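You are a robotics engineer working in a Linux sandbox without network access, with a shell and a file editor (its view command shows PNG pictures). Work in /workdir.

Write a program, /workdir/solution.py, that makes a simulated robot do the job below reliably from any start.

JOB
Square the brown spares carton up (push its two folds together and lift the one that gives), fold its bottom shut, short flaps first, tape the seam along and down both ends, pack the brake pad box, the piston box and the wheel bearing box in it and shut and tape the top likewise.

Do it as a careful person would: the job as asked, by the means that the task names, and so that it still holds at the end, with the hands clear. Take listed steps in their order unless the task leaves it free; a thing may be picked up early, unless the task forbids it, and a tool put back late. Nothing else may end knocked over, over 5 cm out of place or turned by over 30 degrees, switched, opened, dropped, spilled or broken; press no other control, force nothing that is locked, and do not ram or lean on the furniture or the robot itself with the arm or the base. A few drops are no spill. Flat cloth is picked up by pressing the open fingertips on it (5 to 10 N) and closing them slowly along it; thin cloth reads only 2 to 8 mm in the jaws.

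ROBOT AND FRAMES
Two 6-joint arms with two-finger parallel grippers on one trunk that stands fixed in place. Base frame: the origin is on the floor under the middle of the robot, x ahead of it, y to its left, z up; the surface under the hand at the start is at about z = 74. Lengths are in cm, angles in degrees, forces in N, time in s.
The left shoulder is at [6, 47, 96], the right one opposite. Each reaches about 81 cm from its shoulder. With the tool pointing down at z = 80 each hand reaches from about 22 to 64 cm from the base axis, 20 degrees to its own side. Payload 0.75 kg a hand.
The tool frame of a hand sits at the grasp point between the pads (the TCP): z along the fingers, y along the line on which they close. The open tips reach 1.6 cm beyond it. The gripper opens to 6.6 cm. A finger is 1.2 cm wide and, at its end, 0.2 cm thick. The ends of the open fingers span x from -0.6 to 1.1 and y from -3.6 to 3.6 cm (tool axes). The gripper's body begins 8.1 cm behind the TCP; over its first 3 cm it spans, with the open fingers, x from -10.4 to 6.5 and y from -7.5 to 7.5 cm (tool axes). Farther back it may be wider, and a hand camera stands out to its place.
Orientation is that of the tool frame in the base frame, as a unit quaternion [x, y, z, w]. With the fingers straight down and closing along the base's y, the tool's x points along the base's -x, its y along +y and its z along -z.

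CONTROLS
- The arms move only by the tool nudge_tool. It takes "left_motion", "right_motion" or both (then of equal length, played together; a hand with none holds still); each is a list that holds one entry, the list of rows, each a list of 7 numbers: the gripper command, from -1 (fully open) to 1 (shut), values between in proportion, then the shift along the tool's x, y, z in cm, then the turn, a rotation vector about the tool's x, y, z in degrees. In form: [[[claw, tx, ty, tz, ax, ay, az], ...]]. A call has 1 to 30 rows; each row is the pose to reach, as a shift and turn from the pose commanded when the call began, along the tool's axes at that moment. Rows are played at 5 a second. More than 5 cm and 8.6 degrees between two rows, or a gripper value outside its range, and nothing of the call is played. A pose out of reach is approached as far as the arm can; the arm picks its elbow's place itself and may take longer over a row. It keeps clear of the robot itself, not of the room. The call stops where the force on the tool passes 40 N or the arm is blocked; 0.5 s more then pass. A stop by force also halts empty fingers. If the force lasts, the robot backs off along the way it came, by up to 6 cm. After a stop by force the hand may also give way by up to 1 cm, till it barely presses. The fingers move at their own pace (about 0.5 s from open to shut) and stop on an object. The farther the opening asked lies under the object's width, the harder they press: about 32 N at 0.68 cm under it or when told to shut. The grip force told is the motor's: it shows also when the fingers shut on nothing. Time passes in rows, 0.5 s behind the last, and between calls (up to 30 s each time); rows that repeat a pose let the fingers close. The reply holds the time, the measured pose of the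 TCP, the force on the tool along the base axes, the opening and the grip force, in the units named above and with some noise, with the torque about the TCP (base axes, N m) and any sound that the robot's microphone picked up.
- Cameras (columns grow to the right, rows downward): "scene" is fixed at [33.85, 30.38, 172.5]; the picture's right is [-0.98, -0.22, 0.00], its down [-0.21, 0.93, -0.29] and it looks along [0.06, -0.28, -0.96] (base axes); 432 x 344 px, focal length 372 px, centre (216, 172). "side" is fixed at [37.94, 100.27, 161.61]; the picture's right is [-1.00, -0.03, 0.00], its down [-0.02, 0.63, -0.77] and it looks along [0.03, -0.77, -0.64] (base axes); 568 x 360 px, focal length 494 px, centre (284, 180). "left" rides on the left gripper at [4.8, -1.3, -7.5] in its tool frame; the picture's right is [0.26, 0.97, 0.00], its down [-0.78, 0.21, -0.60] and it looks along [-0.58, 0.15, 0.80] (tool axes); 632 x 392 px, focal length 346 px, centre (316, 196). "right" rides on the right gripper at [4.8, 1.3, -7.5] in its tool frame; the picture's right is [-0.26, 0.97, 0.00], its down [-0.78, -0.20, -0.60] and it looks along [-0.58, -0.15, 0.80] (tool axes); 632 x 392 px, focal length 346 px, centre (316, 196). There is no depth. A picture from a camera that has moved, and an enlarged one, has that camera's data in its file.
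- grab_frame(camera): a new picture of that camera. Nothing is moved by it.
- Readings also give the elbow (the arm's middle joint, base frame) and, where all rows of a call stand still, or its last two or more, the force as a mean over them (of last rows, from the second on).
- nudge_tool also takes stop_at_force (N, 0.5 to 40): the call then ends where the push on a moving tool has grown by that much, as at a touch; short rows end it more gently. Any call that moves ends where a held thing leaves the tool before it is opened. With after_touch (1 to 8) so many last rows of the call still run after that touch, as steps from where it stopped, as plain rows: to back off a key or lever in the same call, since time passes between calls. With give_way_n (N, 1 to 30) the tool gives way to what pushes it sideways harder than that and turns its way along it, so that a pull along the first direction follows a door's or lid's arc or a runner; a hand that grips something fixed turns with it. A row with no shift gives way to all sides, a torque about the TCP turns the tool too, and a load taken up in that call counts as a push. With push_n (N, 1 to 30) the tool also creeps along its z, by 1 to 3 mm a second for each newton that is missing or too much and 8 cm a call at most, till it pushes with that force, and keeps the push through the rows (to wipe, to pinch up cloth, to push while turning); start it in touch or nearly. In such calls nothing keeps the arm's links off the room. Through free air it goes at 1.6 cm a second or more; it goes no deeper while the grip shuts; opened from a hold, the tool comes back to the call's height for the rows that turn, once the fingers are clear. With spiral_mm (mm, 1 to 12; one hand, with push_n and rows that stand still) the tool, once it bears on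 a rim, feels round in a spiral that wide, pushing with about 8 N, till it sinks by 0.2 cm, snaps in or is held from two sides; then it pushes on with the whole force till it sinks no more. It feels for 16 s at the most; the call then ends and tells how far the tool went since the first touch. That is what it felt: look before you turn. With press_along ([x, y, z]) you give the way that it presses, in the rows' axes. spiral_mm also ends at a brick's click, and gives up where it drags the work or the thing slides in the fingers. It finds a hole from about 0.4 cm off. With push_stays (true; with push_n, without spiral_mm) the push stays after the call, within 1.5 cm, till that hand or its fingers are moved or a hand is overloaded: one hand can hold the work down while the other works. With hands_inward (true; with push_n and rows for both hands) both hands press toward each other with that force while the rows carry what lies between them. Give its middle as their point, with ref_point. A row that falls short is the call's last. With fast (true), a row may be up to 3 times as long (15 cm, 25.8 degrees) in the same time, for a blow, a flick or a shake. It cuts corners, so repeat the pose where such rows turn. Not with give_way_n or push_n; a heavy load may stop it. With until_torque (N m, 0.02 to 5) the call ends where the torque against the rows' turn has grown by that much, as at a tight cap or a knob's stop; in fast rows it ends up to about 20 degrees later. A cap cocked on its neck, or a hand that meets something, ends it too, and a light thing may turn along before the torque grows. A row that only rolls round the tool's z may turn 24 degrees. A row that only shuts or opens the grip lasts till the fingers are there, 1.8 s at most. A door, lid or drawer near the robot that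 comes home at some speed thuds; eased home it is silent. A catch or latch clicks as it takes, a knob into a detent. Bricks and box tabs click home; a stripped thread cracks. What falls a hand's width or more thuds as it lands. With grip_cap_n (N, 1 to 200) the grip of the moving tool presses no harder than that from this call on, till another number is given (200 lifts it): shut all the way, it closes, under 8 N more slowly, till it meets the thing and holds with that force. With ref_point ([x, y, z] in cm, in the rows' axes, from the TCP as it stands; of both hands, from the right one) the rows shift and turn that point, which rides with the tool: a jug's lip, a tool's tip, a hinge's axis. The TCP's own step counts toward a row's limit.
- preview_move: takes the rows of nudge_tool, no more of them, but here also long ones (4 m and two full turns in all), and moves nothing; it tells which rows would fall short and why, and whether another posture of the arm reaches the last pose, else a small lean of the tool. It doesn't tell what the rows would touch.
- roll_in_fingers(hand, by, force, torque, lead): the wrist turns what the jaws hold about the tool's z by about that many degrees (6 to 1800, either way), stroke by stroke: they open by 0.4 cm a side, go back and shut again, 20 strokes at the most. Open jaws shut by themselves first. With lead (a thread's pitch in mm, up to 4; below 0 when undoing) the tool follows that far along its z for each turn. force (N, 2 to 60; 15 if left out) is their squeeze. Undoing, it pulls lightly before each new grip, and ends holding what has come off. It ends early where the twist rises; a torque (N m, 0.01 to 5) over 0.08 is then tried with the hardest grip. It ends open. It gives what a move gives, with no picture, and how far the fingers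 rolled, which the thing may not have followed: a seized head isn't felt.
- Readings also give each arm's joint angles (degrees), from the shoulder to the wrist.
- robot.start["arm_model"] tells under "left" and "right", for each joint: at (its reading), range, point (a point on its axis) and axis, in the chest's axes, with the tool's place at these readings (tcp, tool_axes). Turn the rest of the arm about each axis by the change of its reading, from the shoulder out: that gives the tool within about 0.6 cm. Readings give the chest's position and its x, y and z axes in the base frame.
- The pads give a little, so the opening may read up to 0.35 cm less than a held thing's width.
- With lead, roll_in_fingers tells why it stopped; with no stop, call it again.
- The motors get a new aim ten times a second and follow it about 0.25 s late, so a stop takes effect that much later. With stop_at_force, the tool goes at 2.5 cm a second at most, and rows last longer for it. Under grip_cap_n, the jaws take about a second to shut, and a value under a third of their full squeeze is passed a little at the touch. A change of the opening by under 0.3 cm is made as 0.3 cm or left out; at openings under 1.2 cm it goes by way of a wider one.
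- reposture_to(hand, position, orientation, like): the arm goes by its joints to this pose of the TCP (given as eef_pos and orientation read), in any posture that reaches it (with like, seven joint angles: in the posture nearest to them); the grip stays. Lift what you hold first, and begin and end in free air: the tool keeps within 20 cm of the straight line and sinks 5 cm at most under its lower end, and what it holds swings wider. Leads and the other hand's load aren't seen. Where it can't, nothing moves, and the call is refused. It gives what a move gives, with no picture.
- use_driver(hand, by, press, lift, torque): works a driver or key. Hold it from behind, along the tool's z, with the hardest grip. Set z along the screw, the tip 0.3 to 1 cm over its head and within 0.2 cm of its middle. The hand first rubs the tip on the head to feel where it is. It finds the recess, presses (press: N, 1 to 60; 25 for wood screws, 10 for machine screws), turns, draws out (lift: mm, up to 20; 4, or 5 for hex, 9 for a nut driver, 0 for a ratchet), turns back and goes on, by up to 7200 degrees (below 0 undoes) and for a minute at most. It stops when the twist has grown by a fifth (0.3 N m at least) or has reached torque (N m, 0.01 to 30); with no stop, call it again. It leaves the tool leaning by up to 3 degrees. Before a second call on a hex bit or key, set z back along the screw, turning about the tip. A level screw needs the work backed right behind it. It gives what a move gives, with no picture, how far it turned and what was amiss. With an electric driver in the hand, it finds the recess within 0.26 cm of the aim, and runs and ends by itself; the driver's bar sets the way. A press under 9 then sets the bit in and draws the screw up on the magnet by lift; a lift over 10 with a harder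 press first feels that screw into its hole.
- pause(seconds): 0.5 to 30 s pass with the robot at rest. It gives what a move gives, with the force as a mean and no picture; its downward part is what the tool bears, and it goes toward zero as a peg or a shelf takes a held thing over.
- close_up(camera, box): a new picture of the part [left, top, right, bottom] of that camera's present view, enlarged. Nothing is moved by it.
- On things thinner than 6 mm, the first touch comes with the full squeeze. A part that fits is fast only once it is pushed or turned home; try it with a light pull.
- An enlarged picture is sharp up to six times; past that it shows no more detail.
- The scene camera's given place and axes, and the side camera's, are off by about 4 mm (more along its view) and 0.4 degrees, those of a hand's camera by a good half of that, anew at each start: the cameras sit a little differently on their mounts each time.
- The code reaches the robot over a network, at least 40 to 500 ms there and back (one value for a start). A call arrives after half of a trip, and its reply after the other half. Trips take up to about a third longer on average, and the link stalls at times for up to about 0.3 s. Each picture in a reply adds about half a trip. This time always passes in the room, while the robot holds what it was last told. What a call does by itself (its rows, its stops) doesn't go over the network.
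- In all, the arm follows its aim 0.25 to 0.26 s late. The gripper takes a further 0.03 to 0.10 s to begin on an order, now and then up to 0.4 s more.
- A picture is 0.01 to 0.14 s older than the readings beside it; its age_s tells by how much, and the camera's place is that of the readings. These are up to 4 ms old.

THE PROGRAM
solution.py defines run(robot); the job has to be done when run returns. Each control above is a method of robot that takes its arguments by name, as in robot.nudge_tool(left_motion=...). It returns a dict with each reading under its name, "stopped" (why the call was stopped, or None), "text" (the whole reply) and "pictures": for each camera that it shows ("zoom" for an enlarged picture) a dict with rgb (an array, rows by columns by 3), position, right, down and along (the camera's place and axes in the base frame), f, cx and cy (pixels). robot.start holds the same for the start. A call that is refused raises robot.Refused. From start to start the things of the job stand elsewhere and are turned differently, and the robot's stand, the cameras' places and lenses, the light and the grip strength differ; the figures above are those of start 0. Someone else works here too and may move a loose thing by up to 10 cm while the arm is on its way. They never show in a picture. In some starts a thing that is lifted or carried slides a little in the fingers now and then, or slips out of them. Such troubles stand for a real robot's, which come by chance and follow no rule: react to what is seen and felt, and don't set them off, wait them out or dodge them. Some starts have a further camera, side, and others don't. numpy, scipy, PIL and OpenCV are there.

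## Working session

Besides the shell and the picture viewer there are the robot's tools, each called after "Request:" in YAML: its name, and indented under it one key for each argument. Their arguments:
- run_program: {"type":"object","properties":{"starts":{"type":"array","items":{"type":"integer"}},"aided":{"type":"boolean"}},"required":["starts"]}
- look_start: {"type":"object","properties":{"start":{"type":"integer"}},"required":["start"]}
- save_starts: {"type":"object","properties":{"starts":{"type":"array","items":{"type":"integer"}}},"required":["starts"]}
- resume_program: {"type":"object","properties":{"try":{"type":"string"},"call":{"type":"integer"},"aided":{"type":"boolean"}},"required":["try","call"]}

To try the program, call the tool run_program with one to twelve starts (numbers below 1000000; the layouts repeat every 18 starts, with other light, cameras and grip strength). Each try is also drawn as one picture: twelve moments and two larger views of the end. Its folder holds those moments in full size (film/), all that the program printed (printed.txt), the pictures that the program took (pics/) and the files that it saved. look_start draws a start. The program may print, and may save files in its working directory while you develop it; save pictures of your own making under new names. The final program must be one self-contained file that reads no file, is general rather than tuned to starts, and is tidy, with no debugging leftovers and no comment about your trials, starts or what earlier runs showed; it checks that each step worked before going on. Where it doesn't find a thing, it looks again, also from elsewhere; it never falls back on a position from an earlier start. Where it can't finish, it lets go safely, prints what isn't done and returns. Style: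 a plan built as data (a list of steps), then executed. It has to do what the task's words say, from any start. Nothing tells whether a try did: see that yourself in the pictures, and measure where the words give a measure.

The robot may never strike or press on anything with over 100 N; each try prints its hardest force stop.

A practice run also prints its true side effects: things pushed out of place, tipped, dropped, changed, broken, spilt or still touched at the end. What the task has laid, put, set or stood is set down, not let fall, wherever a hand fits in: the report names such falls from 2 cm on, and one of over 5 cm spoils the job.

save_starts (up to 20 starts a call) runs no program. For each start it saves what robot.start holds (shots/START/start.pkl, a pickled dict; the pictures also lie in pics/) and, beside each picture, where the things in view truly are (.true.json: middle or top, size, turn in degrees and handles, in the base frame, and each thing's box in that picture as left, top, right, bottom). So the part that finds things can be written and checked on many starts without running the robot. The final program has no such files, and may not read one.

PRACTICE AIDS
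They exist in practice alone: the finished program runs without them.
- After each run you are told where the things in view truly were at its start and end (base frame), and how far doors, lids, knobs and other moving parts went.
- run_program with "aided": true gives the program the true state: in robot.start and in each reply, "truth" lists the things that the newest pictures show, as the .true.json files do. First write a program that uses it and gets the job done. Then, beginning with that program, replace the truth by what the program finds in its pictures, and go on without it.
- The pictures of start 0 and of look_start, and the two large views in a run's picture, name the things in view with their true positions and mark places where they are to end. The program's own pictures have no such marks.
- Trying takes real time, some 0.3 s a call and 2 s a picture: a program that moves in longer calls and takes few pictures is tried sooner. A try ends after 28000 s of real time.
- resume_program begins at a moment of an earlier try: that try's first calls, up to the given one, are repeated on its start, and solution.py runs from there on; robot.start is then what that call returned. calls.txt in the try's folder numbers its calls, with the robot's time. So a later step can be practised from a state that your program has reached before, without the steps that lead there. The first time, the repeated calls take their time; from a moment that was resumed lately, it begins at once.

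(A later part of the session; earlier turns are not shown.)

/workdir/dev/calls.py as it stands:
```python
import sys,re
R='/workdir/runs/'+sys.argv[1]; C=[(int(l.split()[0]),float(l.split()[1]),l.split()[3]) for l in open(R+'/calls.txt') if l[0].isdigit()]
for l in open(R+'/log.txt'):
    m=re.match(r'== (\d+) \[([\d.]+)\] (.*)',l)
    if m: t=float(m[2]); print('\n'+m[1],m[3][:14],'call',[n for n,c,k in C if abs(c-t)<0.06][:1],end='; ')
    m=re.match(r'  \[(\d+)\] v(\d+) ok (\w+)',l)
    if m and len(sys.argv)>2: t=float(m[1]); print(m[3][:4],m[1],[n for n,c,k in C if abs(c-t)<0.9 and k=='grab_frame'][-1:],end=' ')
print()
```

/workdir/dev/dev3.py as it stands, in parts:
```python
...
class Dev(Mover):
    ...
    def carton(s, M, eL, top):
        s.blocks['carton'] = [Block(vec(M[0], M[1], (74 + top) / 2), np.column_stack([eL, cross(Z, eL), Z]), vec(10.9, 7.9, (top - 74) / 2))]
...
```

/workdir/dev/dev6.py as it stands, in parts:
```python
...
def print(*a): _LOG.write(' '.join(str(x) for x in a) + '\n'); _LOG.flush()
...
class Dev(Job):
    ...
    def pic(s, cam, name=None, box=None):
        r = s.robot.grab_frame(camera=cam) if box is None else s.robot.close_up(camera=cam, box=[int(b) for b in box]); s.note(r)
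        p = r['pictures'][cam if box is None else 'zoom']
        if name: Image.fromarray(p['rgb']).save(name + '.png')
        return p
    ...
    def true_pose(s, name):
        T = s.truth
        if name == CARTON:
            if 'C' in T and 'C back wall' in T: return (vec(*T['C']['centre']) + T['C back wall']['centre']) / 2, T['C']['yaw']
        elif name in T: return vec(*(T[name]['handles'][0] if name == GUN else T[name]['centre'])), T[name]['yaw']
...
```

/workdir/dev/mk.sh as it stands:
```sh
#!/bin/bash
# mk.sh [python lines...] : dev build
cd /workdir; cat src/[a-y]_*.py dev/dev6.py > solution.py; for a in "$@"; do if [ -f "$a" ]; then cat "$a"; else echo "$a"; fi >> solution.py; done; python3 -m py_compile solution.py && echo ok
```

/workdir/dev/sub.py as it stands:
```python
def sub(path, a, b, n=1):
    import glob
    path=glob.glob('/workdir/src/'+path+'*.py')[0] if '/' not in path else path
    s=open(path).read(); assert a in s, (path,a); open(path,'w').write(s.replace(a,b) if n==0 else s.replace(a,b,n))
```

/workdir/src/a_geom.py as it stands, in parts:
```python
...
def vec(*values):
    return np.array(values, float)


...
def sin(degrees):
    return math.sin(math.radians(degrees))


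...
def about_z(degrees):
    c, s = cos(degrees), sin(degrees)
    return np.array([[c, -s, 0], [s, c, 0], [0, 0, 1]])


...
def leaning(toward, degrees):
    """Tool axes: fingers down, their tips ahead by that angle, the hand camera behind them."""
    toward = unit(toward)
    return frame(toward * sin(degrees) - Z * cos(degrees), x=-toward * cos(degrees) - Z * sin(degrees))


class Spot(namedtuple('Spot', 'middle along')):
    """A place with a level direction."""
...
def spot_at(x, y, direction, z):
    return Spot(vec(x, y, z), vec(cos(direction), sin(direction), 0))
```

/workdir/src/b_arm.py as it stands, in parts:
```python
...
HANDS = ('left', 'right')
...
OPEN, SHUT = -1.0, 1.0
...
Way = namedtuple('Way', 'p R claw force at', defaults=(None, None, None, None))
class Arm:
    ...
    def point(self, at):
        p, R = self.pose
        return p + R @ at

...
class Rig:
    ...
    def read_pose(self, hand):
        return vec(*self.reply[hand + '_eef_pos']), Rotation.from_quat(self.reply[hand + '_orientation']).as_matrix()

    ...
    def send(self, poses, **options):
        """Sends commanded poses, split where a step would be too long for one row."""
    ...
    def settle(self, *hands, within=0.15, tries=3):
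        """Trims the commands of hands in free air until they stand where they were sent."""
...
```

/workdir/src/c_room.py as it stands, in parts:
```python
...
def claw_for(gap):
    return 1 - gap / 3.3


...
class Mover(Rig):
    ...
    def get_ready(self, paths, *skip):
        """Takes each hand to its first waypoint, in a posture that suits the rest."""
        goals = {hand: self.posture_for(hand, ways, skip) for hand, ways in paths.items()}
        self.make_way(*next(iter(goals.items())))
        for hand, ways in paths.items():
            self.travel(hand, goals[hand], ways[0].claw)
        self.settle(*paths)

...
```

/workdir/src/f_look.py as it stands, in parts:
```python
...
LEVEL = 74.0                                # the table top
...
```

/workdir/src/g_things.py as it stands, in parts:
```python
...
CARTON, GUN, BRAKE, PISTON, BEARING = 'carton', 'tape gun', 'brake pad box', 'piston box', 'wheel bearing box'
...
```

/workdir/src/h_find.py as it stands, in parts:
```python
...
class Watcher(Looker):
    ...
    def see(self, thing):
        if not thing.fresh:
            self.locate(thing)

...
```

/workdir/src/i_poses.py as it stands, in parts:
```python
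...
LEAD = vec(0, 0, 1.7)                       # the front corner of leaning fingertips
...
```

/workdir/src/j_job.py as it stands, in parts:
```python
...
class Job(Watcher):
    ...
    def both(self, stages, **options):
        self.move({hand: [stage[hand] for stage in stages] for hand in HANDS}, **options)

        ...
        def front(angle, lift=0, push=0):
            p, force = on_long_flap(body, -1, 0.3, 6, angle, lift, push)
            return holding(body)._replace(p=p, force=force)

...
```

View /workdir/tmp/a.png

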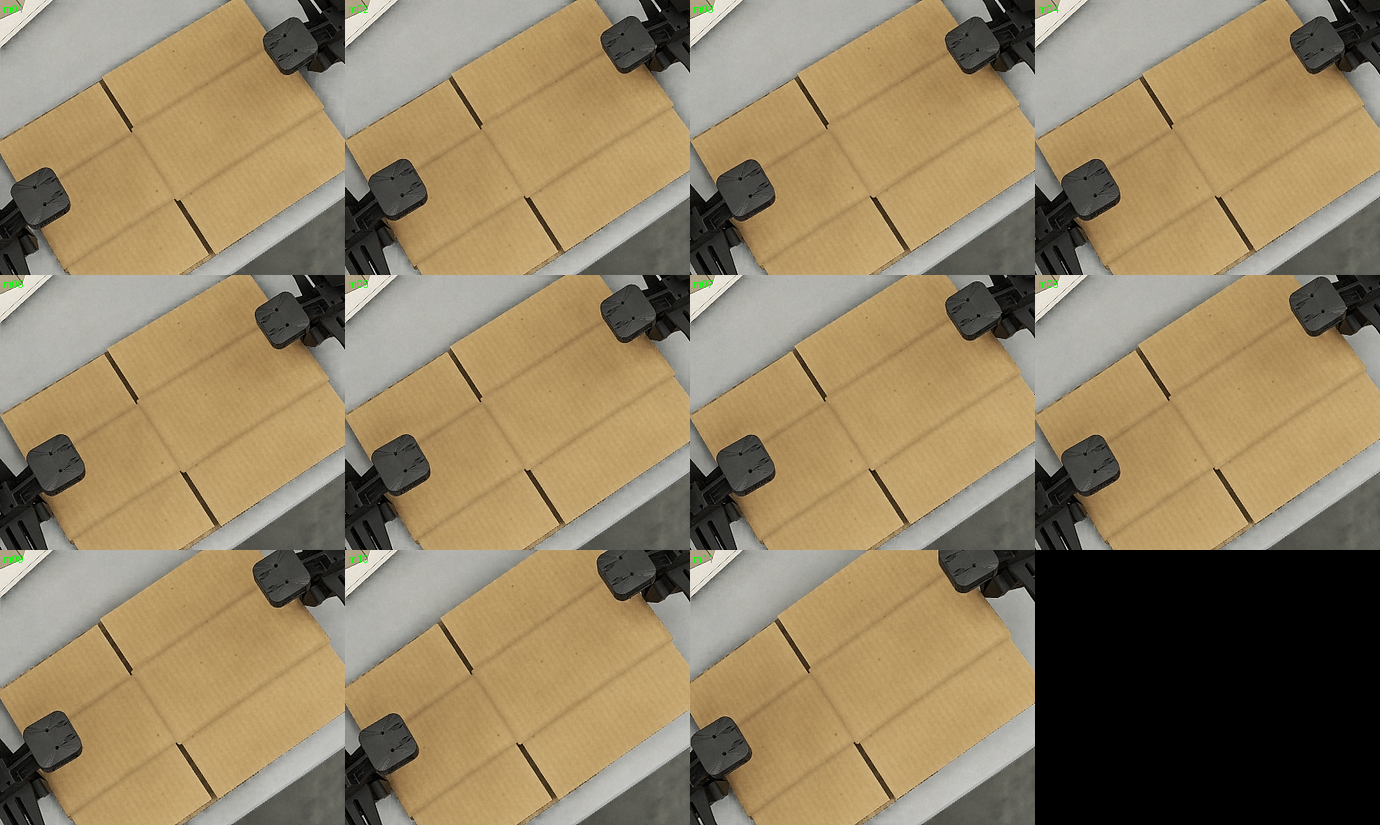

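```bash
cd /workdir
cat > dev/x2.py <<'E'
def tipway(p, toward, kind, lean, g, force, roll=90):
    if kind == 'x': return Way(p, leaning(toward, lean), SHUT, force, LEAD)
    R = leaning(toward, lean) @ about_z(roll); sg = np.sign(R[:, 1] @ toward)
    return Way(p, R, claw_for(g), force, vec(0.5, sg * (g / 2 + 0.2), 1.7))
def main(b):
    off = b.carton.spot.middle - b.true_pose(CARTON)[0]; off[2] = 0
    A0, A1, A2 = ('x', 22, 0, 0.125), ('y', 43, 0, 0.1), ('y', 35, 0, 0.05)
    C0, C1, C2, C3 = ('x', 15, 0, 0.16), ('x', 35, 0, 0.9), ('y', 40, 0.95, 0.7), ('x', 50, 0, 0.6)
    for A, C in ((A0, C1), (A0, C3), (A0, C2), (A1, C0), (A1, C1), (A1, C3), (A1, C2)):
        b.pic('scene'); c, y = b.true_pose(CARTON); sp = spot_at(*(c + off)[:2], y, LEVEL); front = Spot(sp.at(-7.5), sp.along); u = front.along
        def at(push=0, gap=0, lift=0, up=0):
            return {'left': tipway(front.at(-10.65 - gap, 0, A[3] + lift), u, *A[:3], push * u - min(push, 1.5) * Z, 90),
                    'right': tipway(front.at(25.65 + gap, 0, C[3] + lift + up), -u, *C[:3], -push * u, -90)}
        try:
            b.get_ready({h: [st[h] for st in (at(0, 2, 3), at(), at(up=2))] for h in HANDS}, CARTON)
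        except Trouble as e: print(A, C, e); continue
        b.both([at(0, 0.8, 0.3)], speed=1.2); b.settle(*HANDS, within=0.1); b.both([at(0, 0, 0.2)], speed=0.4); b.both([at()], speed=0.4)
        o = f'{A} {C}'
        for F in (3, 7, 10): b.both([at(F)], hold=1)
        def rd():
            b.pic('scene'); z = [b.arms[h].point(b.arms[h].at) for h in HANDS]
            return f" | W {b.truth['C left wall']['now']:.1f} z {z[0][2] - 74:.2f} {z[1][2] - 74:.2f} d {np.linalg.norm(z[0] - z[1]):.2f}"
        o += rd(); b.both([at(10, up=1.2)], speed=0.22); o += rd()
        if b.truth['C left wall']['now'] < 4: b.both([at(15, up=1.2), at(20, up=1.2)], hold=1); o += rd()
        b.both([at(8), at(4), at()], speed=0.4, hold=1); b.both([at(0, 1, 1), at(0, 2, 3)], speed=1); b.pic('scene'); print(o, 'rest', b.truth['C left wall']['now'])
E
dev/mk.sh "FROM='092_start3'" dev/x2.py
```

```text
ok
```

Request:
resume_program:
  try: "092_start3"
  call: 108
  aided: true

```text
start 3: the program ran to its end; ended at 253 s after 30 calls; force stops 1, the hardest at 44 N; side effects: spares carton back is still touched; picture: runs/093_start3/film.png
truly, at the start (base frame, cm): brown spares carton middle [39.0, -11.1, 74.2], turned -85.0 degrees; brake pad box middle [31.1, 6.3, 75.5], turned -100.0 degrees; brown spares carton inside top [34.6, -11.5, 81.8], turned -85.0 degrees; piston box middle [51.5, 17.2, 76.6], turned 5.0 degrees; wheel bearing box middle [51.8, 4.7, 75.4], turned -7.0 degrees; brown spares carton back bottom flap middle [31.5, -26.8, 75.1], turned to 0.0 degrees (shut 90.0, open 0.0); brown spares carton front bottom flap middle [30.2, -11.9, 74.2], turned to 0.0 degrees (shut 90.0, open 0.0); brown spares carton left bottom flap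 middle [30.3, -8.8, 74.8], turned to 0.0 degrees (shut 90.0, open 0.0); brown spares carton back wall middle [40.4, -26.0, 75.1], turned to 178.0 degrees (shut 90.0, open 0.0); brown spares carton left wall middle [38.8, -8.1, 74.8], turned to 2.0 degrees (shut 90.0, open 0.0); brown spares carton right bottom flap middle [32.2, -29.8, 74.4], turned to -0.0 degrees (shut 90.0, open 0.0); brown spares carton right wall middle [40.7, -29.0, 74.4], turned to 2.0 degrees (shut 90.0, open 0.0); brown spares carton left top flap middle [47.2, -7.3, 74.8], turned to 0.0 degrees (shut 90.0, open 0.0); brown spares carton back top flap middle [49.2, -25.2, 75.1], turned to 0.0 degrees (shut 90.0, open 0.0); brown spares carton front top flap middle [47.9, -10.3, 74.2], turned to 0.0 degrees (shut 90.0, open 0.0); brown spares carton right top flap middle [49.1, -28.2, 74.4], turned to -0.0 degrees (shut 90.0, open 0.0)
truly, at the end (base frame, cm): brake pad box middle [33.0, 31.7, 75.5], turned -120.0 degrees; brown spares carton inside top [36.2, -11.6, 82.2], turned -78.0 degrees; piston box middle [51.5, 17.2, 76.6], turned 5.0 degrees; wheel bearing box middle [63.4, 19.5, 75.4], turned -31.0 degrees; brown spares carton right wall middle [44.1, -28.1, 74.2], turned to 2.0 degrees (shut 90.0, open 0.0); brown spares carton right bottom flap middle [35.8, -29.8, 74.2], turned to 0.1 degrees (shut 90.0, open 0.0); brown spares carton back wall middle [43.5, -25.2, 74.9], turned to 178.0 degrees (shut 90.0, open 0.0); brown spares carton back bottom flap middle [34.8, -26.9, 74.9], turned to 0.0 degrees (shut 90.0, open 0.0); brown spares carton left top flap middle [48.2, -5.8, 75.3], turned to 0.0 degrees (shut 90.0, open 0.0); brown spares carton right top flap middle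 [52.4, -26.4, 74.2], turned to 0.0 degrees (shut 90.0, open 0.0); brown spares carton left wall middle [39.9, -7.5, 75.3], turned to 2.0 degrees (shut 90.0, open 0.0); brown spares carton back top flap middle [52.2, -23.4, 74.9], turned to 0.0 degrees (shut 90.0, open 0.0); brown spares carton front top flap middle [49.2, -8.7, 74.5], turned to 0.0 degrees (shut 90.0, open 0.0); brown spares carton left bottom flap middle [31.6, -9.2, 75.3], turned to 0.0 degrees (shut 90.0, open 0.0); brown spares carton front bottom flap middle [31.8, -12.2, 74.5], turned to 0.0 degrees (shut 90.0, open 0.0); red tape gun middle [49.4, -58.5, 76.9], turned 0.0 degrees
truly, parts that move: brown spares carton back bottom flap turns from 90 (shut) to 0 (open) degrees: 0 at the start, 0 to 0 on the way, 0 at the end; brown spares carton front bottom flap turns from 90 (shut) to 0 (open) degrees: 0 at the start, 0 to 0 on the way, 0 at the end; brown spares carton left bottom flap turns from 90 (shut) to 0 (open) degrees: 0 at the start, 0 to 0 on the way, 0 at the end; brown spares carton back wall turns from 90 (shut) to 0 (open) degrees: 178 at the start, 178 to 178 on the way, 178 at the end; brown spares carton left wall turns from 90 (shut) to 0 (open) degrees: 2 at the start, 2 to 2 on the way, 2 at the end; brown spares carton right bottom flap turns from 90 (shut) to 0 (open) degrees: -0 at the start, -0 to 0.1 on the way, 0.1 at the end; brown spares carton right wall turns from 90 (shut) to 0 (open) degrees: 2 at the start, 2 to 2 on the way, 2 at the end; brown spares carton left top flap turns from 90 (shut) to 0 (open) degrees: 0 at the start, 0 to 0 on the way, 0 at the end
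```

```bash
cd /workdir; cat runs/093_start3/log.txt | cut -c1-220
```

```text
resumed 212.4 211.9
('x', 22, 0, 0.125) ('x', 35, 0, 0.9) | W 2.0 z 0.43 1.06 d 35.94 | W 2.0 z 0.66 2.34 d 31.32 | W 2.0 z 1.04 2.67 d 26.99 rest 2.0
   >> 252.5 ['stopped in row 1 (right hand)=the force on the tool passed its limit at 44 N (the readings are from after the stop); the commanded pose is now the measured one', 'STOPPED stopped in row 1 (right hand): the 
TROUBLE a move ended early: stopped in row 1 (right hand): the force on the tool passed its limit at 44 N (the readings are from after the stop); the commanded pose is now the measured one  "solution.py", line 359, in se
    self.play(rows)
    ~~~~~~~~~^^^^^^
  File "solution.py", line 317, in play
    self.send(poses, **options)
    ~~~~~~~~~^^^^^^^^^^^^^^^^^^
  File "solution.py", line 342, in send
    raise Trouble(f"a move ended early: {reply['stopped'] or 'out of reach'}")
<run_path>.Trouble: a move ended early: stopped in row 1 (right hand): the force on the tool passed its limit at 44 N (the readings are from after the stop); the commanded pose is now the measured one

real 40 clock 252.5
```

```bash
cd /workdir; python3 - <<'E'
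s=open('dev/x2.py').read()
s=s.replace("((A0, C1), (A0, C3), (A0, C2), (A1, C0), (A1, C1), (A1, C3), (A1, C2))","((A0, C0), (A0, C3), (A0, C2), (A1, C0), (A1, C3), (A1, C2), (A0, C1), (A1, C1))")
s=s.replace("('x', 35, 0, 0.9)","('x', 38, 0, 0.45)")
s=s.replace("b.pic('scene'); c, y = b.true_pose(CARTON); sp = spot_at(*(c + off)[:2], y, LEVEL);","b.see(b.carton); sp = b.carton.spot; b.carton.fresh = False;")
s=s.replace("b.settle(*HANDS, within=0.1); ","")
s=s.replace("o += rd(); b.both([at(10, up=1.2)], speed=0.22); o += rd()\n        if b.truth['C left wall']['now'] < 4:","o += rd(); b.both([at(10, up=1.2)], speed=0.22); o += rd()\n        if b.truth['C left wall']['now'] < 4 and float(o.split()[-1]) > 35.5:")
open('dev/x2.py','w').write(s)
E
dev/mk.sh "FROM='092_start3'" dev/x2.py
```

```text
ok
```

Request:
resume_program:
  try: "092_start3"
  call: 108
  aided: true

```text
start 3: the program ran to its end; ended at 566 s after 195 calls; force stops 0; side effects: none; picture: runs/094_start3/film.png
truly, at the start (base frame, cm): brown spares carton middle [39.0, -11.1, 74.2], turned -85.0 degrees; brake pad box middle [31.1, 6.3, 75.5], turned -100.0 degrees; brown spares carton inside top [34.6, -11.5, 81.8], turned -85.0 degrees; piston box middle [51.5, 17.2, 76.6], turned 5.0 degrees; wheel bearing box middle [51.8, 4.7, 75.4], turned -7.0 degrees; brown spares carton back bottom flap middle [31.5, -26.8, 75.1], turned to 0.0 degrees (shut 90.0, open 0.0); brown spares carton front bottom flap middle [30.2, -11.9, 74.2], turned to 0.0 degrees (shut 90.0, open 0.0); brown spares carton left bottom flap middle [30.3, -8.8, 74.8], turned to 0.0 degrees (shut 90.0, open 0.0); brown spares carton back wall middle [40.4, -26.0, 75.1], turned to 178.0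 degrees (shut 90.0, open 0.0); brown spares carton left wall middle [38.8, -8.1, 74.8], turned to 2.0 degrees (shut 90.0, open 0.0); brown spares carton right bottom flap middle [32.2, -29.8, 74.4], turned to -0.0 degrees (shut 90.0, open 0.0); brown spares carton right wall middle [40.7, -29.0, 74.4], turned to 2.0 degrees (shut 90.0, open 0.0); brown spares carton left top flap middle [47.2, -7.3, 74.8], turned to 0.0 degrees (shut 90.0, open 0.0); brown spares carton back top flap middle [49.2, -25.2, 75.1], turned to 0.0 degrees (shut 90.0, open 0.0); brown spares carton front top flap middle [47.9, -10.3, 74.2], turned to 0.0 degrees (shut 90.0, open 0.0); brown spares carton right top flap middle [49.1, -28.2, 74.4], turned to -0.0 degrees (shut 90.0, open 0.0)
truly, at the end (base frame, cm): brake pad box middle [33.0, 31.7, 75.5], turned -120.0 degrees; brown spares carton inside top [37.2, 6.1, 81.8], turned -94.0 degrees; piston box middle [51.6, 18.2, 76.6], turned -4.0 degrees; wheel bearing box middle [63.4, 19.5, 75.4], turned -31.0 degrees; brown spares carton left wall middle [41.9, 8.8, 74.8], turned to 2.0 degrees (shut 90.0, open 0.0); brown spares carton right wall middle [40.4, -12.2, 74.4], turned to 2.0 degrees (shut 90.0, open 0.0); brown spares carton left bottom flap middle [33.4, 9.4, 74.8], turned to 0.1 degrees (shut 90.0, open 0.0); brown spares carton left top flap middle [50.3, 8.2, 74.8], turned to 0.1 degrees (shut 90.0, open 0.0); brown spares carton right top flap middle [48.9, -12.7, 74.5], turned to 0.2 degrees (shut 90.0, open 0.0); brown spares carton back wall middle [40.6, -9.1, 75.1], turned to 178.0 degrees (shut 90.0, open 0.0); brown spares carton front bottom flap middle [32.8, 6.4, 74.2], turned to 0.2 degrees (shut 90.0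, open 0.0); brown spares carton front top flap middle [50.5, 5.2, 74.2], turned to 0.1 degrees (shut 90.0, open 0.0); brown spares carton right bottom flap middle [31.9, -11.5, 74.4], turned to 0.1 degrees (shut 90.0, open 0.0); brown spares carton back top flap middle [49.5, -9.8, 75.1], turned to 0.1 degrees (shut 90.0, open 0.0); brown spares carton back bottom flap middle [31.7, -8.5, 75.1], turned to 0.1 degrees (shut 90.0, open 0.0); red tape gun middle [49.4, -58.5, 76.9], turned 0.0 degrees
truly, parts that move: brown spares carton back bottom flap turns from 90 (shut) to 0 (open) degrees: 0 at the start, 0 to 0.1 on the way, 0.1 at the end; brown spares carton front bottom flap turns from 90 (shut) to 0 (open) degrees: 0 at the start, 0 to 0.3 on the way, 0.2 at the end; brown spares carton left bottom flap turns from 90 (shut) to 0 (open) degrees: 0 at the start, 0 to 0.1 on the way, 0.1 at the end; brown spares carton back wall turns from 90 (shut) to 0 (open) degrees: 178 at the start, 173.5 to 178 on the way, 178 at the end; brown spares carton left wall turns from 90 (shut) to 0 (open) degrees: 2 at the start, 2 to 6.5 on the way, 2 at the end; brown spares carton right bottom flap turns from 90 (shut) to 0 (open) degrees: -0 at the start, -0 to 0.2 on the way, 0.1 at the end; brown spares carton right wall turns from 90 (shut) to 0 (open) degrees: 2 at the start, 2 to 6.5 on the way, 2 at the end; brown spares carton left top flap turns from 90 (shut) to 0 (open) degrees: 0 at the start, 0 to 0.1 on the way, 0.1 at the end
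```

```bash
cd /workdir; cat runs/094_start3/log.txt | grep -v " ok " | cut -c1-220
```

```text
resumed 212.4 211.9
('x', 22, 0, 0.125) ('x', 15, 0, 0.16) | W 2.0 z 0.42 0.36 d 36.53 | W 2.0 z 0.44 1.66 d 36.48 | W 2.0 z 0.44 1.85 d 36.54 rest 2.0
('x', 22, 0, 0.125) ('x', 50, 0, 0.6) | W 2.0 z 0.45 0.91 d 36.34 | W 2.0 z 0.46 1.80 d 36.07 | W 2.8 z 0.46 1.80 d 36.13 rest 2.0
('x', 22, 0, 0.125) ('y', 40, 0.95, 0.7) | W 2.0 z 0.45 1.02 d 36.23 | W 5.4 z 0.45 1.92 d 36.12 rest 2.0
('y', 43, 0, 0.1) ('x', 15, 0, 0.16) | W 2.0 z 0.35 0.36 d 36.23 | W 2.0 z 0.35 1.67 d 36.17 | W 2.0 z 0.38 1.81 d 36.15 rest 2.0
('y', 43, 0, 0.1) ('x', 50, 0, 0.6) | W 2.0 z 0.34 0.90 d 36.04 | W 2.0 z 0.34 1.70 d 35.92 | W 2.0 z 0.34 1.90 d 36.00 rest 2.0
('y', 43, 0, 0.1) ('y', 40, 0.95, 0.7) | W 2.0 z 0.37 1.02 d 35.89 | W 4.8 z 0.34 1.79 d 35.78 rest 2.0
('x', 22, 0, 0.125) ('x', 38, 0, 0.45) | W 2.0 z 0.78 0.75 d 36.28 | W 2.0 z 0.81 1.57 d 36.17 | W 2.0 z 1.51 1.93 d 30.63 rest 2.0
('y', 43, 0, 0.1) ('x', 38, 0, 0.45) | W 2.0 z 0.31 0.75 d 36.15 | W 3.9 z 0.31 1.86 d 36.07 | W 6.5 z 0.32 2.04 d 36.07 rest 2.0
real 368 clock 565.8
```

```bash
cd /workdir
python3 - <<'E'
s=open('dev/x2.py').read()
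i=s.index('def main')
s=s[:i]+'''def main(b):
    off = b.carton.spot.middle - b.true_pose(CARTON)[0]; off[2] = 0; home = b.carton.spot
    A0, A1 = ('x', 22, 0, 0.125), ('y', 43, 0, 0.1)
    def Cy(L, h): return ('y', L, round(max(0, h / sin(L) - 0.4), 2), h - 0.15)
    for A, C in TRIALS(A0, A1, Cy):
        b.pic('scene'); t = b.truth['C back wall']; y = b.truth['C inside']['yaw'] if 'C inside' in b.truth else b.truth['C']['yaw']
        sp = spot_at(*(vec(*t['centre']) + off)[:2], y, LEVEL); front = Spot(sp.at(-15), sp.along); u = front.along
        def at(push=0, gap=0, lift=0, up=0, d=0):
            return {'left': tipway(front.at(-10.65 - gap + d, 0, A[3] + lift), u, *A[:3], push * u - min(push, 1.5) * Z, 90),
                    'right': tipway(front.at(25.65 + gap + d, 0, C[3] + lift + up), -u, *C[:3], -push * u, -90)}
        try:
            b.get_ready({h: [st[h] for st in (at(0, 2, 3), at(), at(up=2))] for h in HANDS}, CARTON)
        except Trouble as e: print(A, C, e); continue
        b.both([at(0, 1.2, 0.5)], speed=1.2); b.both([at(0, 0, 0.25), at()], speed=0.4)
        o = f'{A[:2]} {C[:3]} y{sp.middle[1]:.1f}'
        b.both([at(2), at(2), at(4), at(4), at(6)], hold=1)
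        def rd():
            b.pic('scene'); z = [b.arms[h].point(b.arms[h].at) for h in HANDS]
            return f" | W {b.truth['C left wall']['now']:.1f} z {z[0][2] - 74:.2f} {z[1][2] - 74:.2f} y {(z[0] - front.at(-10.65)) @ u:.1f} d {np.linalg.norm(z[0] - z[1]):.2f}"
        o += rd(); b.both([at(6, up=1.3)], speed=0.22); o += rd(); F = 6
        for F2 in (12, 20):
            if b.truth['C left wall']['now'] < 4.5 and float(o.split()[-1]) > 35.5: b.both([at((F + F2) / 2, up=1.3), at(F2, up=1.3)], hold=1); o += rd(); F = F2
        d = float(np.clip((home.middle - sp.at(-7.5)) @ u, -3, 3))
        b.both([at(F / 2, up=0.5), at(3, lift=0.1), at(3, lift=0.2, d=d), at(0, lift=0.2, d=d)], speed=0.4, hold=1); b.both([at(0, 1.5, 0.5, d=d), at(0, 2.5, 3, d=d)], speed=1); print(o)
'''
open('dev/x2.py','w').write(s)
E
dev/mk.sh "FROM='092_start3'" dev/x2.py "def TRIALS(A0,A1,Cy): return [(A0,Cy(L,h)) for L in (40,33,26) for h in (0.5,0.7,0.87,1.05)]+[(A1,Cy(33,h)) for h in (0.5,0.7,0.87,1.05)]"
```

```text
ok
```

Request:
resume_program:
  try: "092_start3"
  call: 108
  aided: true

```text
start 3: the program ran to its end; ended at 294 s after 58 calls; force stops 0; side effects: none; picture: runs/095_start3/film.png
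truly, at the start (base frame, cm): brown spares carton middle [39.0, -11.1, 74.2], turned -85.0 degrees; brake pad box middle [31.1, 6.3, 75.5], turned -100.0 degrees; brown spares carton inside top [34.6, -11.5, 81.8], turned -85.0 degrees; piston box middle [51.5, 17.2, 76.6], turned 5.0 degrees; wheel bearing box middle [51.8, 4.7, 75.4], turned -7.0 degrees; brown spares carton back bottom flap middle [31.5, -26.8, 75.1], turned to 0.0 degrees (shut 90.0, open 0.0); brown spares carton front bottom flap middle [30.2, -11.9, 74.2], turned to 0.0 degrees (shut 90.0, open 0.0); brown spares carton left bottom flap middle [30.3, -8.8, 74.8], turned to 0.0 degrees (shut 90.0, open 0.0); brown spares carton back wall middle [40.4, -26.0, 75.1], turned to 178.0 degrees (shut 90.0, open 0.0); brown spares carton left wall middle [38.8, -8.1, 74.8], turned to 2.0 degrees (shut 90.0, open 0.0); brown spares carton right bottom flap middle [32.2, -29.8, 74.4], turned to -0.0 degrees (shut 90.0, open 0.0); brown spares carton right wall middle [40.7, -29.0, 74.4], turned to 2.0 degrees (shut 90.0, open 0.0); brown spares carton left top flap middle [47.2, -7.3, 74.8], turned to 0.0 degrees (shut 90.0, open 0.0); brown spares carton back top flap middle [49.2, -25.2, 75.1], turned to 0.0 degrees (shut 90.0, open 0.0); brown spares carton front top flap middle [47.9, -10.3, 74.2], turned to 0.0 degrees (shut 90.0, open 0.0); brown spares carton right top flap middle [49.1, -28.2, 74.4], turned to -0.0 degrees (shut 90.0, open 0.0)
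truly, at the end (base frame, cm): brake pad box middle [33.0, 31.7, 75.5], turned -120.0 degrees; brown spares carton inside top [36.8, -6.5, 81.8], turned -90.0 degrees; piston box middle [51.5, 17.2, 76.6], turned 5.0 degrees; wheel bearing box middle [63.4, 19.5, 75.4], turned -31.0 degrees; brown spares carton right wall middle [41.2, -24.6, 74.4], turned to 2.0 degrees (shut 90.0, open 0.0); brown spares carton back wall middle [41.2, -21.6, 75.1], turned to 178.0 degrees (shut 90.0, open 0.0); brown spares carton right bottom flap middle [32.7, -24.5, 74.4], turned to -0.1 degrees (shut 90.0, open 0.0); brown spares carton right top flap middle [49.7, -24.6, 74.4], turned to -0.1 degrees (shut 90.0, open 0.0); brown spares carton back bottom flap middle [32.3, -21.5, 75.1], turned to 0.1 degrees (shut 90.0, open 0.0); brown spares carton left wall middle [41.3, -3.6, 74.8], turned to 2.0 degrees (shut 90.0, open 0.0); brown spares carton back top flap middle [50.1, -21.6, 75.1], turned to 0.1 degrees (shut 90.0, open 0.0); brown spares carton left top flap middle [49.8, -3.6, 74.8], turned to 0.0 degrees (shut 90.0, open 0.0); brown spares carton left bottom flap middle [32.8, -3.5, 74.8], turned to 0.0 degrees (shut 90.0, open 0.0); brown spares carton front top flap middle [50.1, -6.6, 74.2], turned to 0.0 degrees (shut 90.0, open 0.0); brown spares carton front bottom flap middle [32.4, -6.5, 74.2], turned to 0.0 degrees (shut 90.0, open 0.0); red tape gun middle [49.4, -58.5, 76.9], turned 0.0 degrees
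truly, parts that move: brown spares carton back bottom flap turns from 90 (shut) to 0 (open) degrees: 0 at the start, 0 to 0.1 on the way, 0.1 at the end; brown spares carton front bottom flap turns from 90 (shut) to 0 (open) degrees: 0 at the start, 0 to 0 on the way, 0 at the end; brown spares carton left bottom flap turns from 90 (shut) to 0 (open) degrees: 0 at the start, 0 to 0 on the way, 0 at the end; brown spares carton back wall turns from 90 (shut) to 0 (open) degrees: 178 at the start, 174.8 to 178 on the way, 178 at the end; brown spares carton left wall turns from 90 (shut) to 0 (open) degrees: 2 at the start, 2 to 5.2 on the way, 2 at the end; brown spares carton right bottom flap turns from 90 (shut) to 0 (open) degrees: -0 at the start, -0.1 to -0 on the way, -0.1 at the end; brown spares carton right wall turns from 90 (shut) to 0 (open) degrees: 2 at the start, 2 to 5.2 on the way, 2 at the end; brown spares carton left top flap turns from 90 (shut) to 0 (open) degrees: 0 at the start, 0 to 0 on the way, 0 at the end
```

```bash
cd /workdir; cat runs/095_start3/log.txt | grep -v " ok " | cut -c1-220
```

```text
resumed 212.4 211.9
('x', 22) ('y', 40, 0.38) y-18.4 | W 2.0 z 0.70 0.63 y 0.5 d 36.04 | W 2.0 z 0.70 1.63 y 0.5 d 36.04 | W 2.0 z 0.72 1.74 y 0.5 d 35.98 | W 2.0 z 0.98 1.83 y 0.9 d 35.44
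('x', 22) ('y', 40, 0.69) y-18.1 | W 2.0 z 0.44 0.85 y 0.8 d 36.22 | W 2.8 z 0.46 1.68 y 0.8 d 36.15 | W 5.2 z 0.45 1.81 y 0.8 d 36.08
('x', 22) ('y', 40, 0.95) y-18.5 | W 2.0 z 0.44 1.03 y 0.4 d 36.22 | W 2.0 z 0.44 1.89 y 0.4 d 36.20 | W 5.2 z 0.44 1.94 y 0.4 d 36.17
   >> 293.4 ['stopped in row 5 (right hand)=the held thing left the tool; the commanded pose is now the measured one', 'STOPPED stopped in row 5 (right hand): the held thing left the tool; the commanded pose is now the m
TROUBLE a move ended early: stopped in row 5 (right hand): the held thing left the tool; the commanded pose is now the measured one hand, steps in rows.items()}, **options)
    ~~~~~~~~~^^^^^^^^^^^^^^^^^^^^^^^^^^^^^^^^^^^^^^^^^^^^^^^^^^^^^^^^^^^^^^^^^^^^^^^^^^^^^^
  File "solution.py", line 317, in play
    self.send(poses, **options)
    ~~~~~~~~~^^^^^^^^^^^^^^^^^^
  File "solution.py", line 342, in send
    raise Trouble(f"a move ended early: {reply['stopped'] or 'out of reach'}")
<run_path>.Trouble: a move ended early: stopped in row 5 (right hand): the held thing left the tool; the commanded pose is now the measured one

real 95 clock 293.4
```

```bash
cd /workdir; cat dev/sub.py; python3 - <<'E'
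import sys; sys.path.insert(0,'dev')
from sub import sub
sub('b_','''            if reply['stopped'] or 'out of reach' in reply['text']:
''','''            if 'thing left' in str(reply['stopped']) and not any(self.arms[hand].hold for hand in poses):
                return self.go_on(steps[first + int(re.search(r'row (\\d+)', reply['text'])[1]) - 1:], options)
            if reply['stopped'] or 'out of reach' in reply['text']:
''')
sub('b_','''    def settle(self''','''    def go_on(self, steps, options):
        """Takes up a move that was stopped because something that both fingers merely touched has left them."""
        poses = {hand: [step.get(hand, (*arm.sent, arm.claw)) for step in steps] for hand, arm in self.arms.items()}
        for hand, arm in self.arms.items():
            arm.sent = self.read_pose(hand)
        self.send(poses, **options)

    def settle(self''')
sub('a_','import math\n','import math\nimport re\n')
E
dev/mk.sh "FROM='092_start3'" dev/x2.py "def TRIALS(A0,A1,Cy): return [(A0,Cy(L,h)) for L in (33,26) for h in (0.7,0.87,1.05)]+[(A1,Cy(L,h)) for L in (40,33,26) for h in (0.55,0.75,0.95)]"
```

```text
def sub(path, a, b, n=1):
    import glob
    path=glob.glob('/workdir/src/'+path+'*.py')[0] if '/' not in path else path
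    s=open(path).read(); assert a in s, (path,a); open(path,'w').write(s.replace(a,b) if n==0 else s.replace(a,b,n))
ok
```

Request:
resume_program:
  try: "092_start3"
  call: 108
  aided: true

```text
start 3: the program ran to its end; ended at 462 s after 193 calls; force stops 0; side effects: spares carton is still touched; spares carton right is still touched; picture: runs/096_start3/film.png
truly, at the start (base frame, cm): brown spares carton middle [39.0, -11.1, 74.2], turned -85.0 degrees; brake pad box middle [31.1, 6.3, 75.5], turned -100.0 degrees; brown spares carton inside top [34.6, -11.5, 81.8], turned -85.0 degrees; piston box middle [51.5, 17.2, 76.6], turned 5.0 degrees; wheel bearing box middle [51.8, 4.7, 75.4], turned -7.0 degrees; brown spares carton back bottom flap middle [31.5, -26.8, 75.1], turned to 0.0 degrees (shut 90.0, open 0.0); brown spares carton front bottom flap middle [30.2, -11.9, 74.2], turned to 0.0 degrees (shut 90.0, open 0.0); brown spares carton left bottom flap middle [30.3, -8.8, 74.8], turned to 0.0 degrees (shut 90.0, open 0.0); brown spares carton back wall middle [40.4, -26.0, 75.1], turned to 178.0 degrees (shut 90.0, open 0.0); brown spares carton left wall middle [38.8, -8.1, 74.8], turned to 2.0 degrees (shut 90.0, open 0.0); brown spares carton right bottom flap middle [32.2, -29.8, 74.4], turned to -0.0 degrees (shut 90.0, open 0.0); brown spares carton right wall middle [40.7, -29.0, 74.4], turned to 2.0 degrees (shut 90.0, open 0.0); brown spares carton left top flap middle [47.2, -7.3, 74.8], turned to 0.0 degrees (shut 90.0, open 0.0); brown spares carton back top flap middle [49.2, -25.2, 75.1], turned to 0.0 degrees (shut 90.0, open 0.0); brown spares carton front top flap middle [47.9, -10.3, 74.2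], turned to 0.0 degrees (shut 90.0, open 0.0); brown spares carton right top flap middle [49.1, -28.2, 74.4], turned to -0.0 degrees (shut 90.0, open 0.0)
truly, at the end (base frame, cm): brake pad box middle [33.0, 31.7, 75.5], turned -120.0 degrees; brown spares carton inside top [32.8, -2.0, 85.2], turned -97.0 degrees; piston box middle [51.5, 17.2, 76.6], turned 5.0 degrees; wheel bearing box middle [63.4, 19.5, 75.4], turned -31.0 degrees; brown spares carton left wall middle [37.6, 0.4, 78.1], turned to 2.0 degrees (shut 90.0, open 0.0); brown spares carton right wall middle [35.0, -20.5, 77.7], turned to 2.0 degrees (shut 90.0, open 0.0); brown spares carton left bottom flap middle [29.2, 1.5, 78.2], turned to 0.1 degrees (shut 90.0, open 0.0); brown spares carton back wall middle [35.4, -17.5, 78.3], turned to 178.0 degrees (shut 90.0, open 0.0); brown spares carton right bottom flap middle [26.6, -19.4, 77.7], turned to 0.2 degrees (shut 90.0, open 0.0); brown spares carton right top flap middle [43.4, -21.5, 77.6], turned to 0.2 degrees (shut 90.0, open 0.0); brown spares carton left top flap middle [46.0, -0.6, 78.1], turned to -0.1 degrees (shut 90.0, open 0.0); brown spares carton front bottom flap middle [28.4, -1.5, 77.5], turned to 0.0 degrees (shut 90.0, open 0.0); brown spares carton back bottom flap middle [26.6, -16.4, 78.4], turned to 0.2 degrees (shut 90.0, open 0.0); brown spares carton back top flap middle [44.2, -18.5, 78.3], turned to 0.2 degrees (shut 90.0, open 0.0); brown spares carton front top flap middle [46.0, -3.7, 77.4], turned to 0.5 degrees (shut 90.0, open 0.0); red tape gun middle [49.4, -58.5, 76.9], turned 0.0 degrees
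truly, parts that move: brown spares carton back bottom flap turns from 90 (shut) to 0 (open) degrees: 0 at the start, 0 to 0.2 on the way, 0.2 at the end; brown spares carton front bottom flap turns from 90 (shut) to 0 (open) degrees: 0 at the start, 0 to 0 on the way, 0 at the end; brown spares carton left bottom flap turns from 90 (shut) to 0 (open) degrees: 0 at the start, 0 to 0.1 on the way, 0.1 at the end; brown spares carton back wall turns from 90 (shut) to 0 (open) degrees: 178 at the start, 173.7 to 178 on the way, 178 at the end; brown spares carton left wall turns from 90 (shut) to 0 (open) degrees: 2 at the start, 2 to 6.3 on the way, 2 at the end; brown spares carton right bottom flap turns from 90 (shut) to 0 (open) degrees: -0 at the start, -0 to 0.2 on the way, 0.2 at the end; brown spares carton right wall turns from 90 (shut) to 0 (open) degrees: 2 at the start, 2 to 6.3 on the way, 2 at the end; brown spares carton left top flap turns from 90 (shut) to 0 (open) degrees: 0 at the start, -0.1 to 0 on the way, -0.1 at the end
```

```bash
cd /workdir; cat runs/096_start3/log.txt | grep -v " ok " | cut -c1-200
```

```text
resumed 212.4 211.9
('x', 22) ('y', 33, 0.89) y-18.4 | W 2.0 z 0.45 0.86 y 0.3 d 36.18 | W 2.0 z 0.47 1.91 y 0.3 d 36.13 | W 6.2 z 0.47 2.07 y 0.3 d 36.14
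('x', 22) ('y', 33, 1.2) y-18.2 | W 2.0 z 0.46 1.03 y 1.0 d 36.26 | W 2.7 z 0.48 1.83 y 1.0 d 36.18 | W 5.0 z 0.48 1.84 y 0.9 d 36.14
('x', 22) ('y', 33, 1.53) y-18.4 | W 2.0 z 0.45 1.18 y 0.5 d 36.20 | W 2.0 z 0.45 2.11 y 0.5 d 36.17 | W 2.0 z 0.45 2.22 y 1.0 d 34.66
('x', 22) ('y', 26, 1.2) y-19.3 | W 2.0 z 0.43 0.84 y 0.7 d 36.22 | W 2.0 z 0.45 1.85 y 0.7 d 36.15 | W 5.3 z 0.45 1.86 y 0.7 d 36.12
('x', 22) ('y', 26, 1.58) y-19.0 | W 2.0 z 0.43 0.99 y 0.3 d 36.17 | W 2.0 z 0.44 2.06 y 0.4 d 36.14 | W 6.3 z 0.46 2.13 y 0.4 d 36.12
('x', 22) ('y', 26, 2.0) y-18.1 | W 2.0 z 0.43 1.17 y 0.3 d 36.19 | W 2.0 z 0.45 2.24 y 0.3 d 36.19 | W 6.1 z 0.45 2.24 y 0.3 d 36.14
('y', 43) ('y', 40, 0.46) y-18.3 | W 2.0 z 0.34 0.77 y 0.2 d 36.42 | W 2.0 z 0.35 1.72 y 0.4 d 35.92 | W 2.0 z 0.35 1.91 y 0.4 d 35.91 | W 2.0 z 0.36 2.04 y 0.4 d 35.86
('y', 43) ('y', 40, 0.77) y-20.6 | W 2.0 z 0.36 0.93 y 0.6 d 35.97 | W 2.0 z 0.37 1.92 y 0.6 d 35.90 | W 5.9 z 0.37 2.06 y 0.6 d 35.84
('y', 43) ('y', 40, 1.08) y-18.5 | W 2.0 z 0.33 1.11 y 0.5 d 35.87 | W 2.0 z 0.34 2.10 y 0.5 d 35.86 | W 6.2 z 0.33 2.24 y 0.5 d 35.78
('y', 43) ('y', 33, 0.61) y-18.0 | W 2.0 z 0.33 0.74 y 0.2 d 36.26 | W 2.0 z 0.34 1.74 y 0.4 d 35.91 | W 2.0 z 0.34 1.83 y 0.4 d 35.89 | W 2.0 z 0.35 1.88 y 0.4 d 35.84
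('y', 43) ('y', 33, 0.98) y-21.1 | W 2.0 z 0.34 0.93 y 0.5 d 36.07 | W 2.0 z 0.36 1.94 y 0.7 d 35.83 | W 2.0 z 0.37 2.02 y 0.7 d 35.83 | W 2.0 z 0.37 2.10 y 0.7 d 35.83
   >> 445.4 ['stopped in row 1 (right hand)=the arm was blocked; the commanded pose is now the measured one', 'STOPPED stopped in row 1 (right hand): the arm was blocked; the commanded pose is now the
('y', 43, 0, 0.1) ('y', 33, 1.34, 0.7999999999999999) a move ended early: stopped in row 1 (right hand): the arm was blocked; the commanded pose is now the measured one
   >> 450.4 ['stopped in row 1 (right hand)=the arm was blocked; the commanded pose is now the measured one', 'STOPPED stopped in row 1 (right hand): the arm was blocked; the commanded pose is now the
('y', 43, 0, 0.1) ('y', 26, 0.85, 0.4) a move ended early: stopped in row 1 (right hand): the arm was blocked; the commanded pose is now the measured one
   >> 455.7 ['stopped in row 1 (right hand)=the arm was blocked; the commanded pose is now the measured one', 'STOPPED stopped in row 1 (right hand): the arm was blocked; the commanded pose is now the
('y', 43, 0, 0.1) ('y', 26, 1.31, 0.6) a move ended early: stopped in row 1 (right hand): the arm was blocked; the commanded pose is now the measured one
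   >> 461.6 ['stopped in row 1 (right hand)=the arm was blocked; the commanded pose is now the measured one', 'STOPPED stopped in row 1 (right hand): the arm was blocked; the commanded pose is now the
('y', 43, 0, 0.1) ('y', 26, 1.77, 0.7999999999999999) a move ended early: stopped in row 1 (right hand): the arm was blocked; the commanded pose is now the measured one
real 331 clock 461.6
```

```bash
cd /workdir
sed -i 's/b.both(\[at(0, 0, 0.25), at()\], speed=0.4)/b.both([at(0, 0.5, 0.1), at(0, 0.3)], speed=0.4)/; s/for F2 in (12, 20)/for F2 in (9, 13, 20)/' dev/x2.py
sed -i "s/o += rd(); b.both(\[at(6, up=1.3)\]/b.both([at(6, up=1.3)]/" dev/x2.py
dev/mk.sh "FROM='092_start3'" dev/x2.py "def xl(L): return ('x', L, 0, round(1.085*sin(L)-0.15,2))" "def TRIALS(A0,A1,Cy): return [(A0,xl(L)) for L in (19,23,27,32)]+[(A,C) for A in (xl(17),xl(26),('y',26,0,0.03),('y',32,0,0.05)) for C in (xl(25),Cy(26,0.85))]"
```

```text
ok
```

Request:
resume_program:
  try: "092_start3"
  call: 108
  aided: true

```text
start 3: the program ran to its end; ended at 530 s after 189 calls; force stops 1, the hardest at 40 N; side effects: spares carton is still touched; picture: runs/097_start3/film.png
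truly, at the start (base frame, cm): brown spares carton middle [39.0, -11.1, 74.2], turned -85.0 degrees; brake pad box middle [31.1, 6.3, 75.5], turned -100.0 degrees; brown spares carton inside top [34.6, -11.5, 81.8], turned -85.0 degrees; piston box middle [51.5, 17.2, 76.6], turned 5.0 degrees; wheel bearing box middle [51.8, 4.7, 75.4], turned -7.0 degrees; brown spares carton back bottom flap middle [31.5, -26.8, 75.1], turned to 0.0 degrees (shut 90.0, open 0.0); brown spares carton front bottom flap middle [30.2, -11.9, 74.2], turned to 0.0 degrees (shut 90.0, open 0.0); brown spares carton left bottom flap middle [30.3, -8.8, 74.8], turned to 0.0 degrees (shut 90.0, open 0.0); brown spares carton back wall middle [40.4, -26.0, 75.1], turned to 178.0 degrees (shut 90.0, open 0.0); brown spares carton left wall middle [38.8, -8.1, 74.8], turned to 2.0 degrees (shut 90.0, open 0.0); brown spares carton right bottom flap middle [32.2, -29.8, 74.4], turned to -0.0 degrees (shut 90.0, open 0.0); brown spares carton right wall middle [40.7, -29.0, 74.4], turned to 2.0 degrees (shut 90.0, open 0.0); brown spares carton left top flap middle [47.2, -7.3, 74.8], turned to 0.0 degrees (shut 90.0, open 0.0); brown spares carton back top flap middle [49.2, -25.2, 75.1], turned to 0.0 degrees (shut 90.0, open 0.0); brown spares carton front top flap middle [47.9, -10.3, 74.2], turned to 0.0 degrees (shut 90.0, open 0.0); brown spares carton right top flap middle [49.1, -28.2, 74.4], turned to -0.0 degrees (shut 90.0, open 0.0)
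truly, at the end (base frame, cm): brake pad box middle [33.0, 31.7, 75.5], turned -120.0 degrees; brown spares carton inside top [35.0, -0.8, 81.9], turned -90.0 degrees; piston box middle [51.5, 17.2, 76.6], turned 5.0 degrees; wheel bearing box middle [63.4, 19.5, 75.4], turned -31.0 degrees; brown spares carton left wall middle [39.5, 2.1, 74.9], turned to 2.0 degrees (shut 90.0, open 0.0); brown spares carton right wall middle [39.4, -18.9, 74.4], turned to 2.0 degrees (shut 90.0, open 0.0); brown spares carton left bottom flap middle [31.0, 2.2, 74.8], turned to 0.0 degrees (shut 90.0, open 0.0); brown spares carton back wall middle [39.4, -15.9, 75.1], turned to 178.0 degrees (shut 90.0, open 0.0); brown spares carton right bottom flap middle [30.9, -18.8, 74.4], turned to 0.3 degrees (shut 90.0, open 0.0); brown spares carton left top flap middle [48.0, 2.1, 74.9], turned to 0.0 degrees (shut 90.0, open 0.0); brown spares carton right top flap middle [47.9, -18.9, 74.5], turned to 0.3 degrees (shut 90.0, open 0.0); brown spares carton front bottom flap middle [30.6, -0.8, 74.2], turned to 0.3 degrees (shut 90.0, open 0.0); brown spares carton back bottom flap middle [30.5, -15.8, 75.1], turned to 0.0 degrees (shut 90.0, open 0.0); brown spares carton front top flap middle [48.4, -0.9, 74.2], turned to 0.3 degrees (shut 90.0, open 0.0); brown spares carton back top flap middle [48.3, -15.9, 75.1], turned to 0.0 degrees (shut 90.0, open 0.0); red tape gun middle [49.4, -58.5, 76.9], turned 0.0 degrees
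truly, parts that move: brown spares carton back bottom flap turns from 90 (shut) to 0 (open) degrees: 0 at the start, 0 to 0 on the way, 0 at the end; brown spares carton front bottom flap turns from 90 (shut) to 0 (open) degrees: 0 at the start, 0 to 0.3 on the way, 0.3 at the end; brown spares carton left bottom flap turns from 90 (shut) to 0 (open) degrees: 0 at the start, 0 to 0 on the way, 0 at the end; brown spares carton back wall turns from 90 (shut) to 0 (open) degrees: 178 at the start, 173.6 to 178 on the way, 178 at the end; brown spares carton left wall turns from 90 (shut) to 0 (open) degrees: 2 at the start, 2 to 6.4 on the way, 2 at the end; brown spares carton right bottom flap turns from 90 (shut) to 0 (open) degrees: -0 at the start, -0 to 0.4 on the way, 0.3 at the end; brown spares carton right wall turns from 90 (shut) to 0 (open) degrees: 2 at the start, 2 to 6.4 on the way, 2 at the end; brown spares carton left top flap turns from 90 (shut) to 0 (open) degrees: 0 at the start, 0 to 0 on the way, 0 at the end
```

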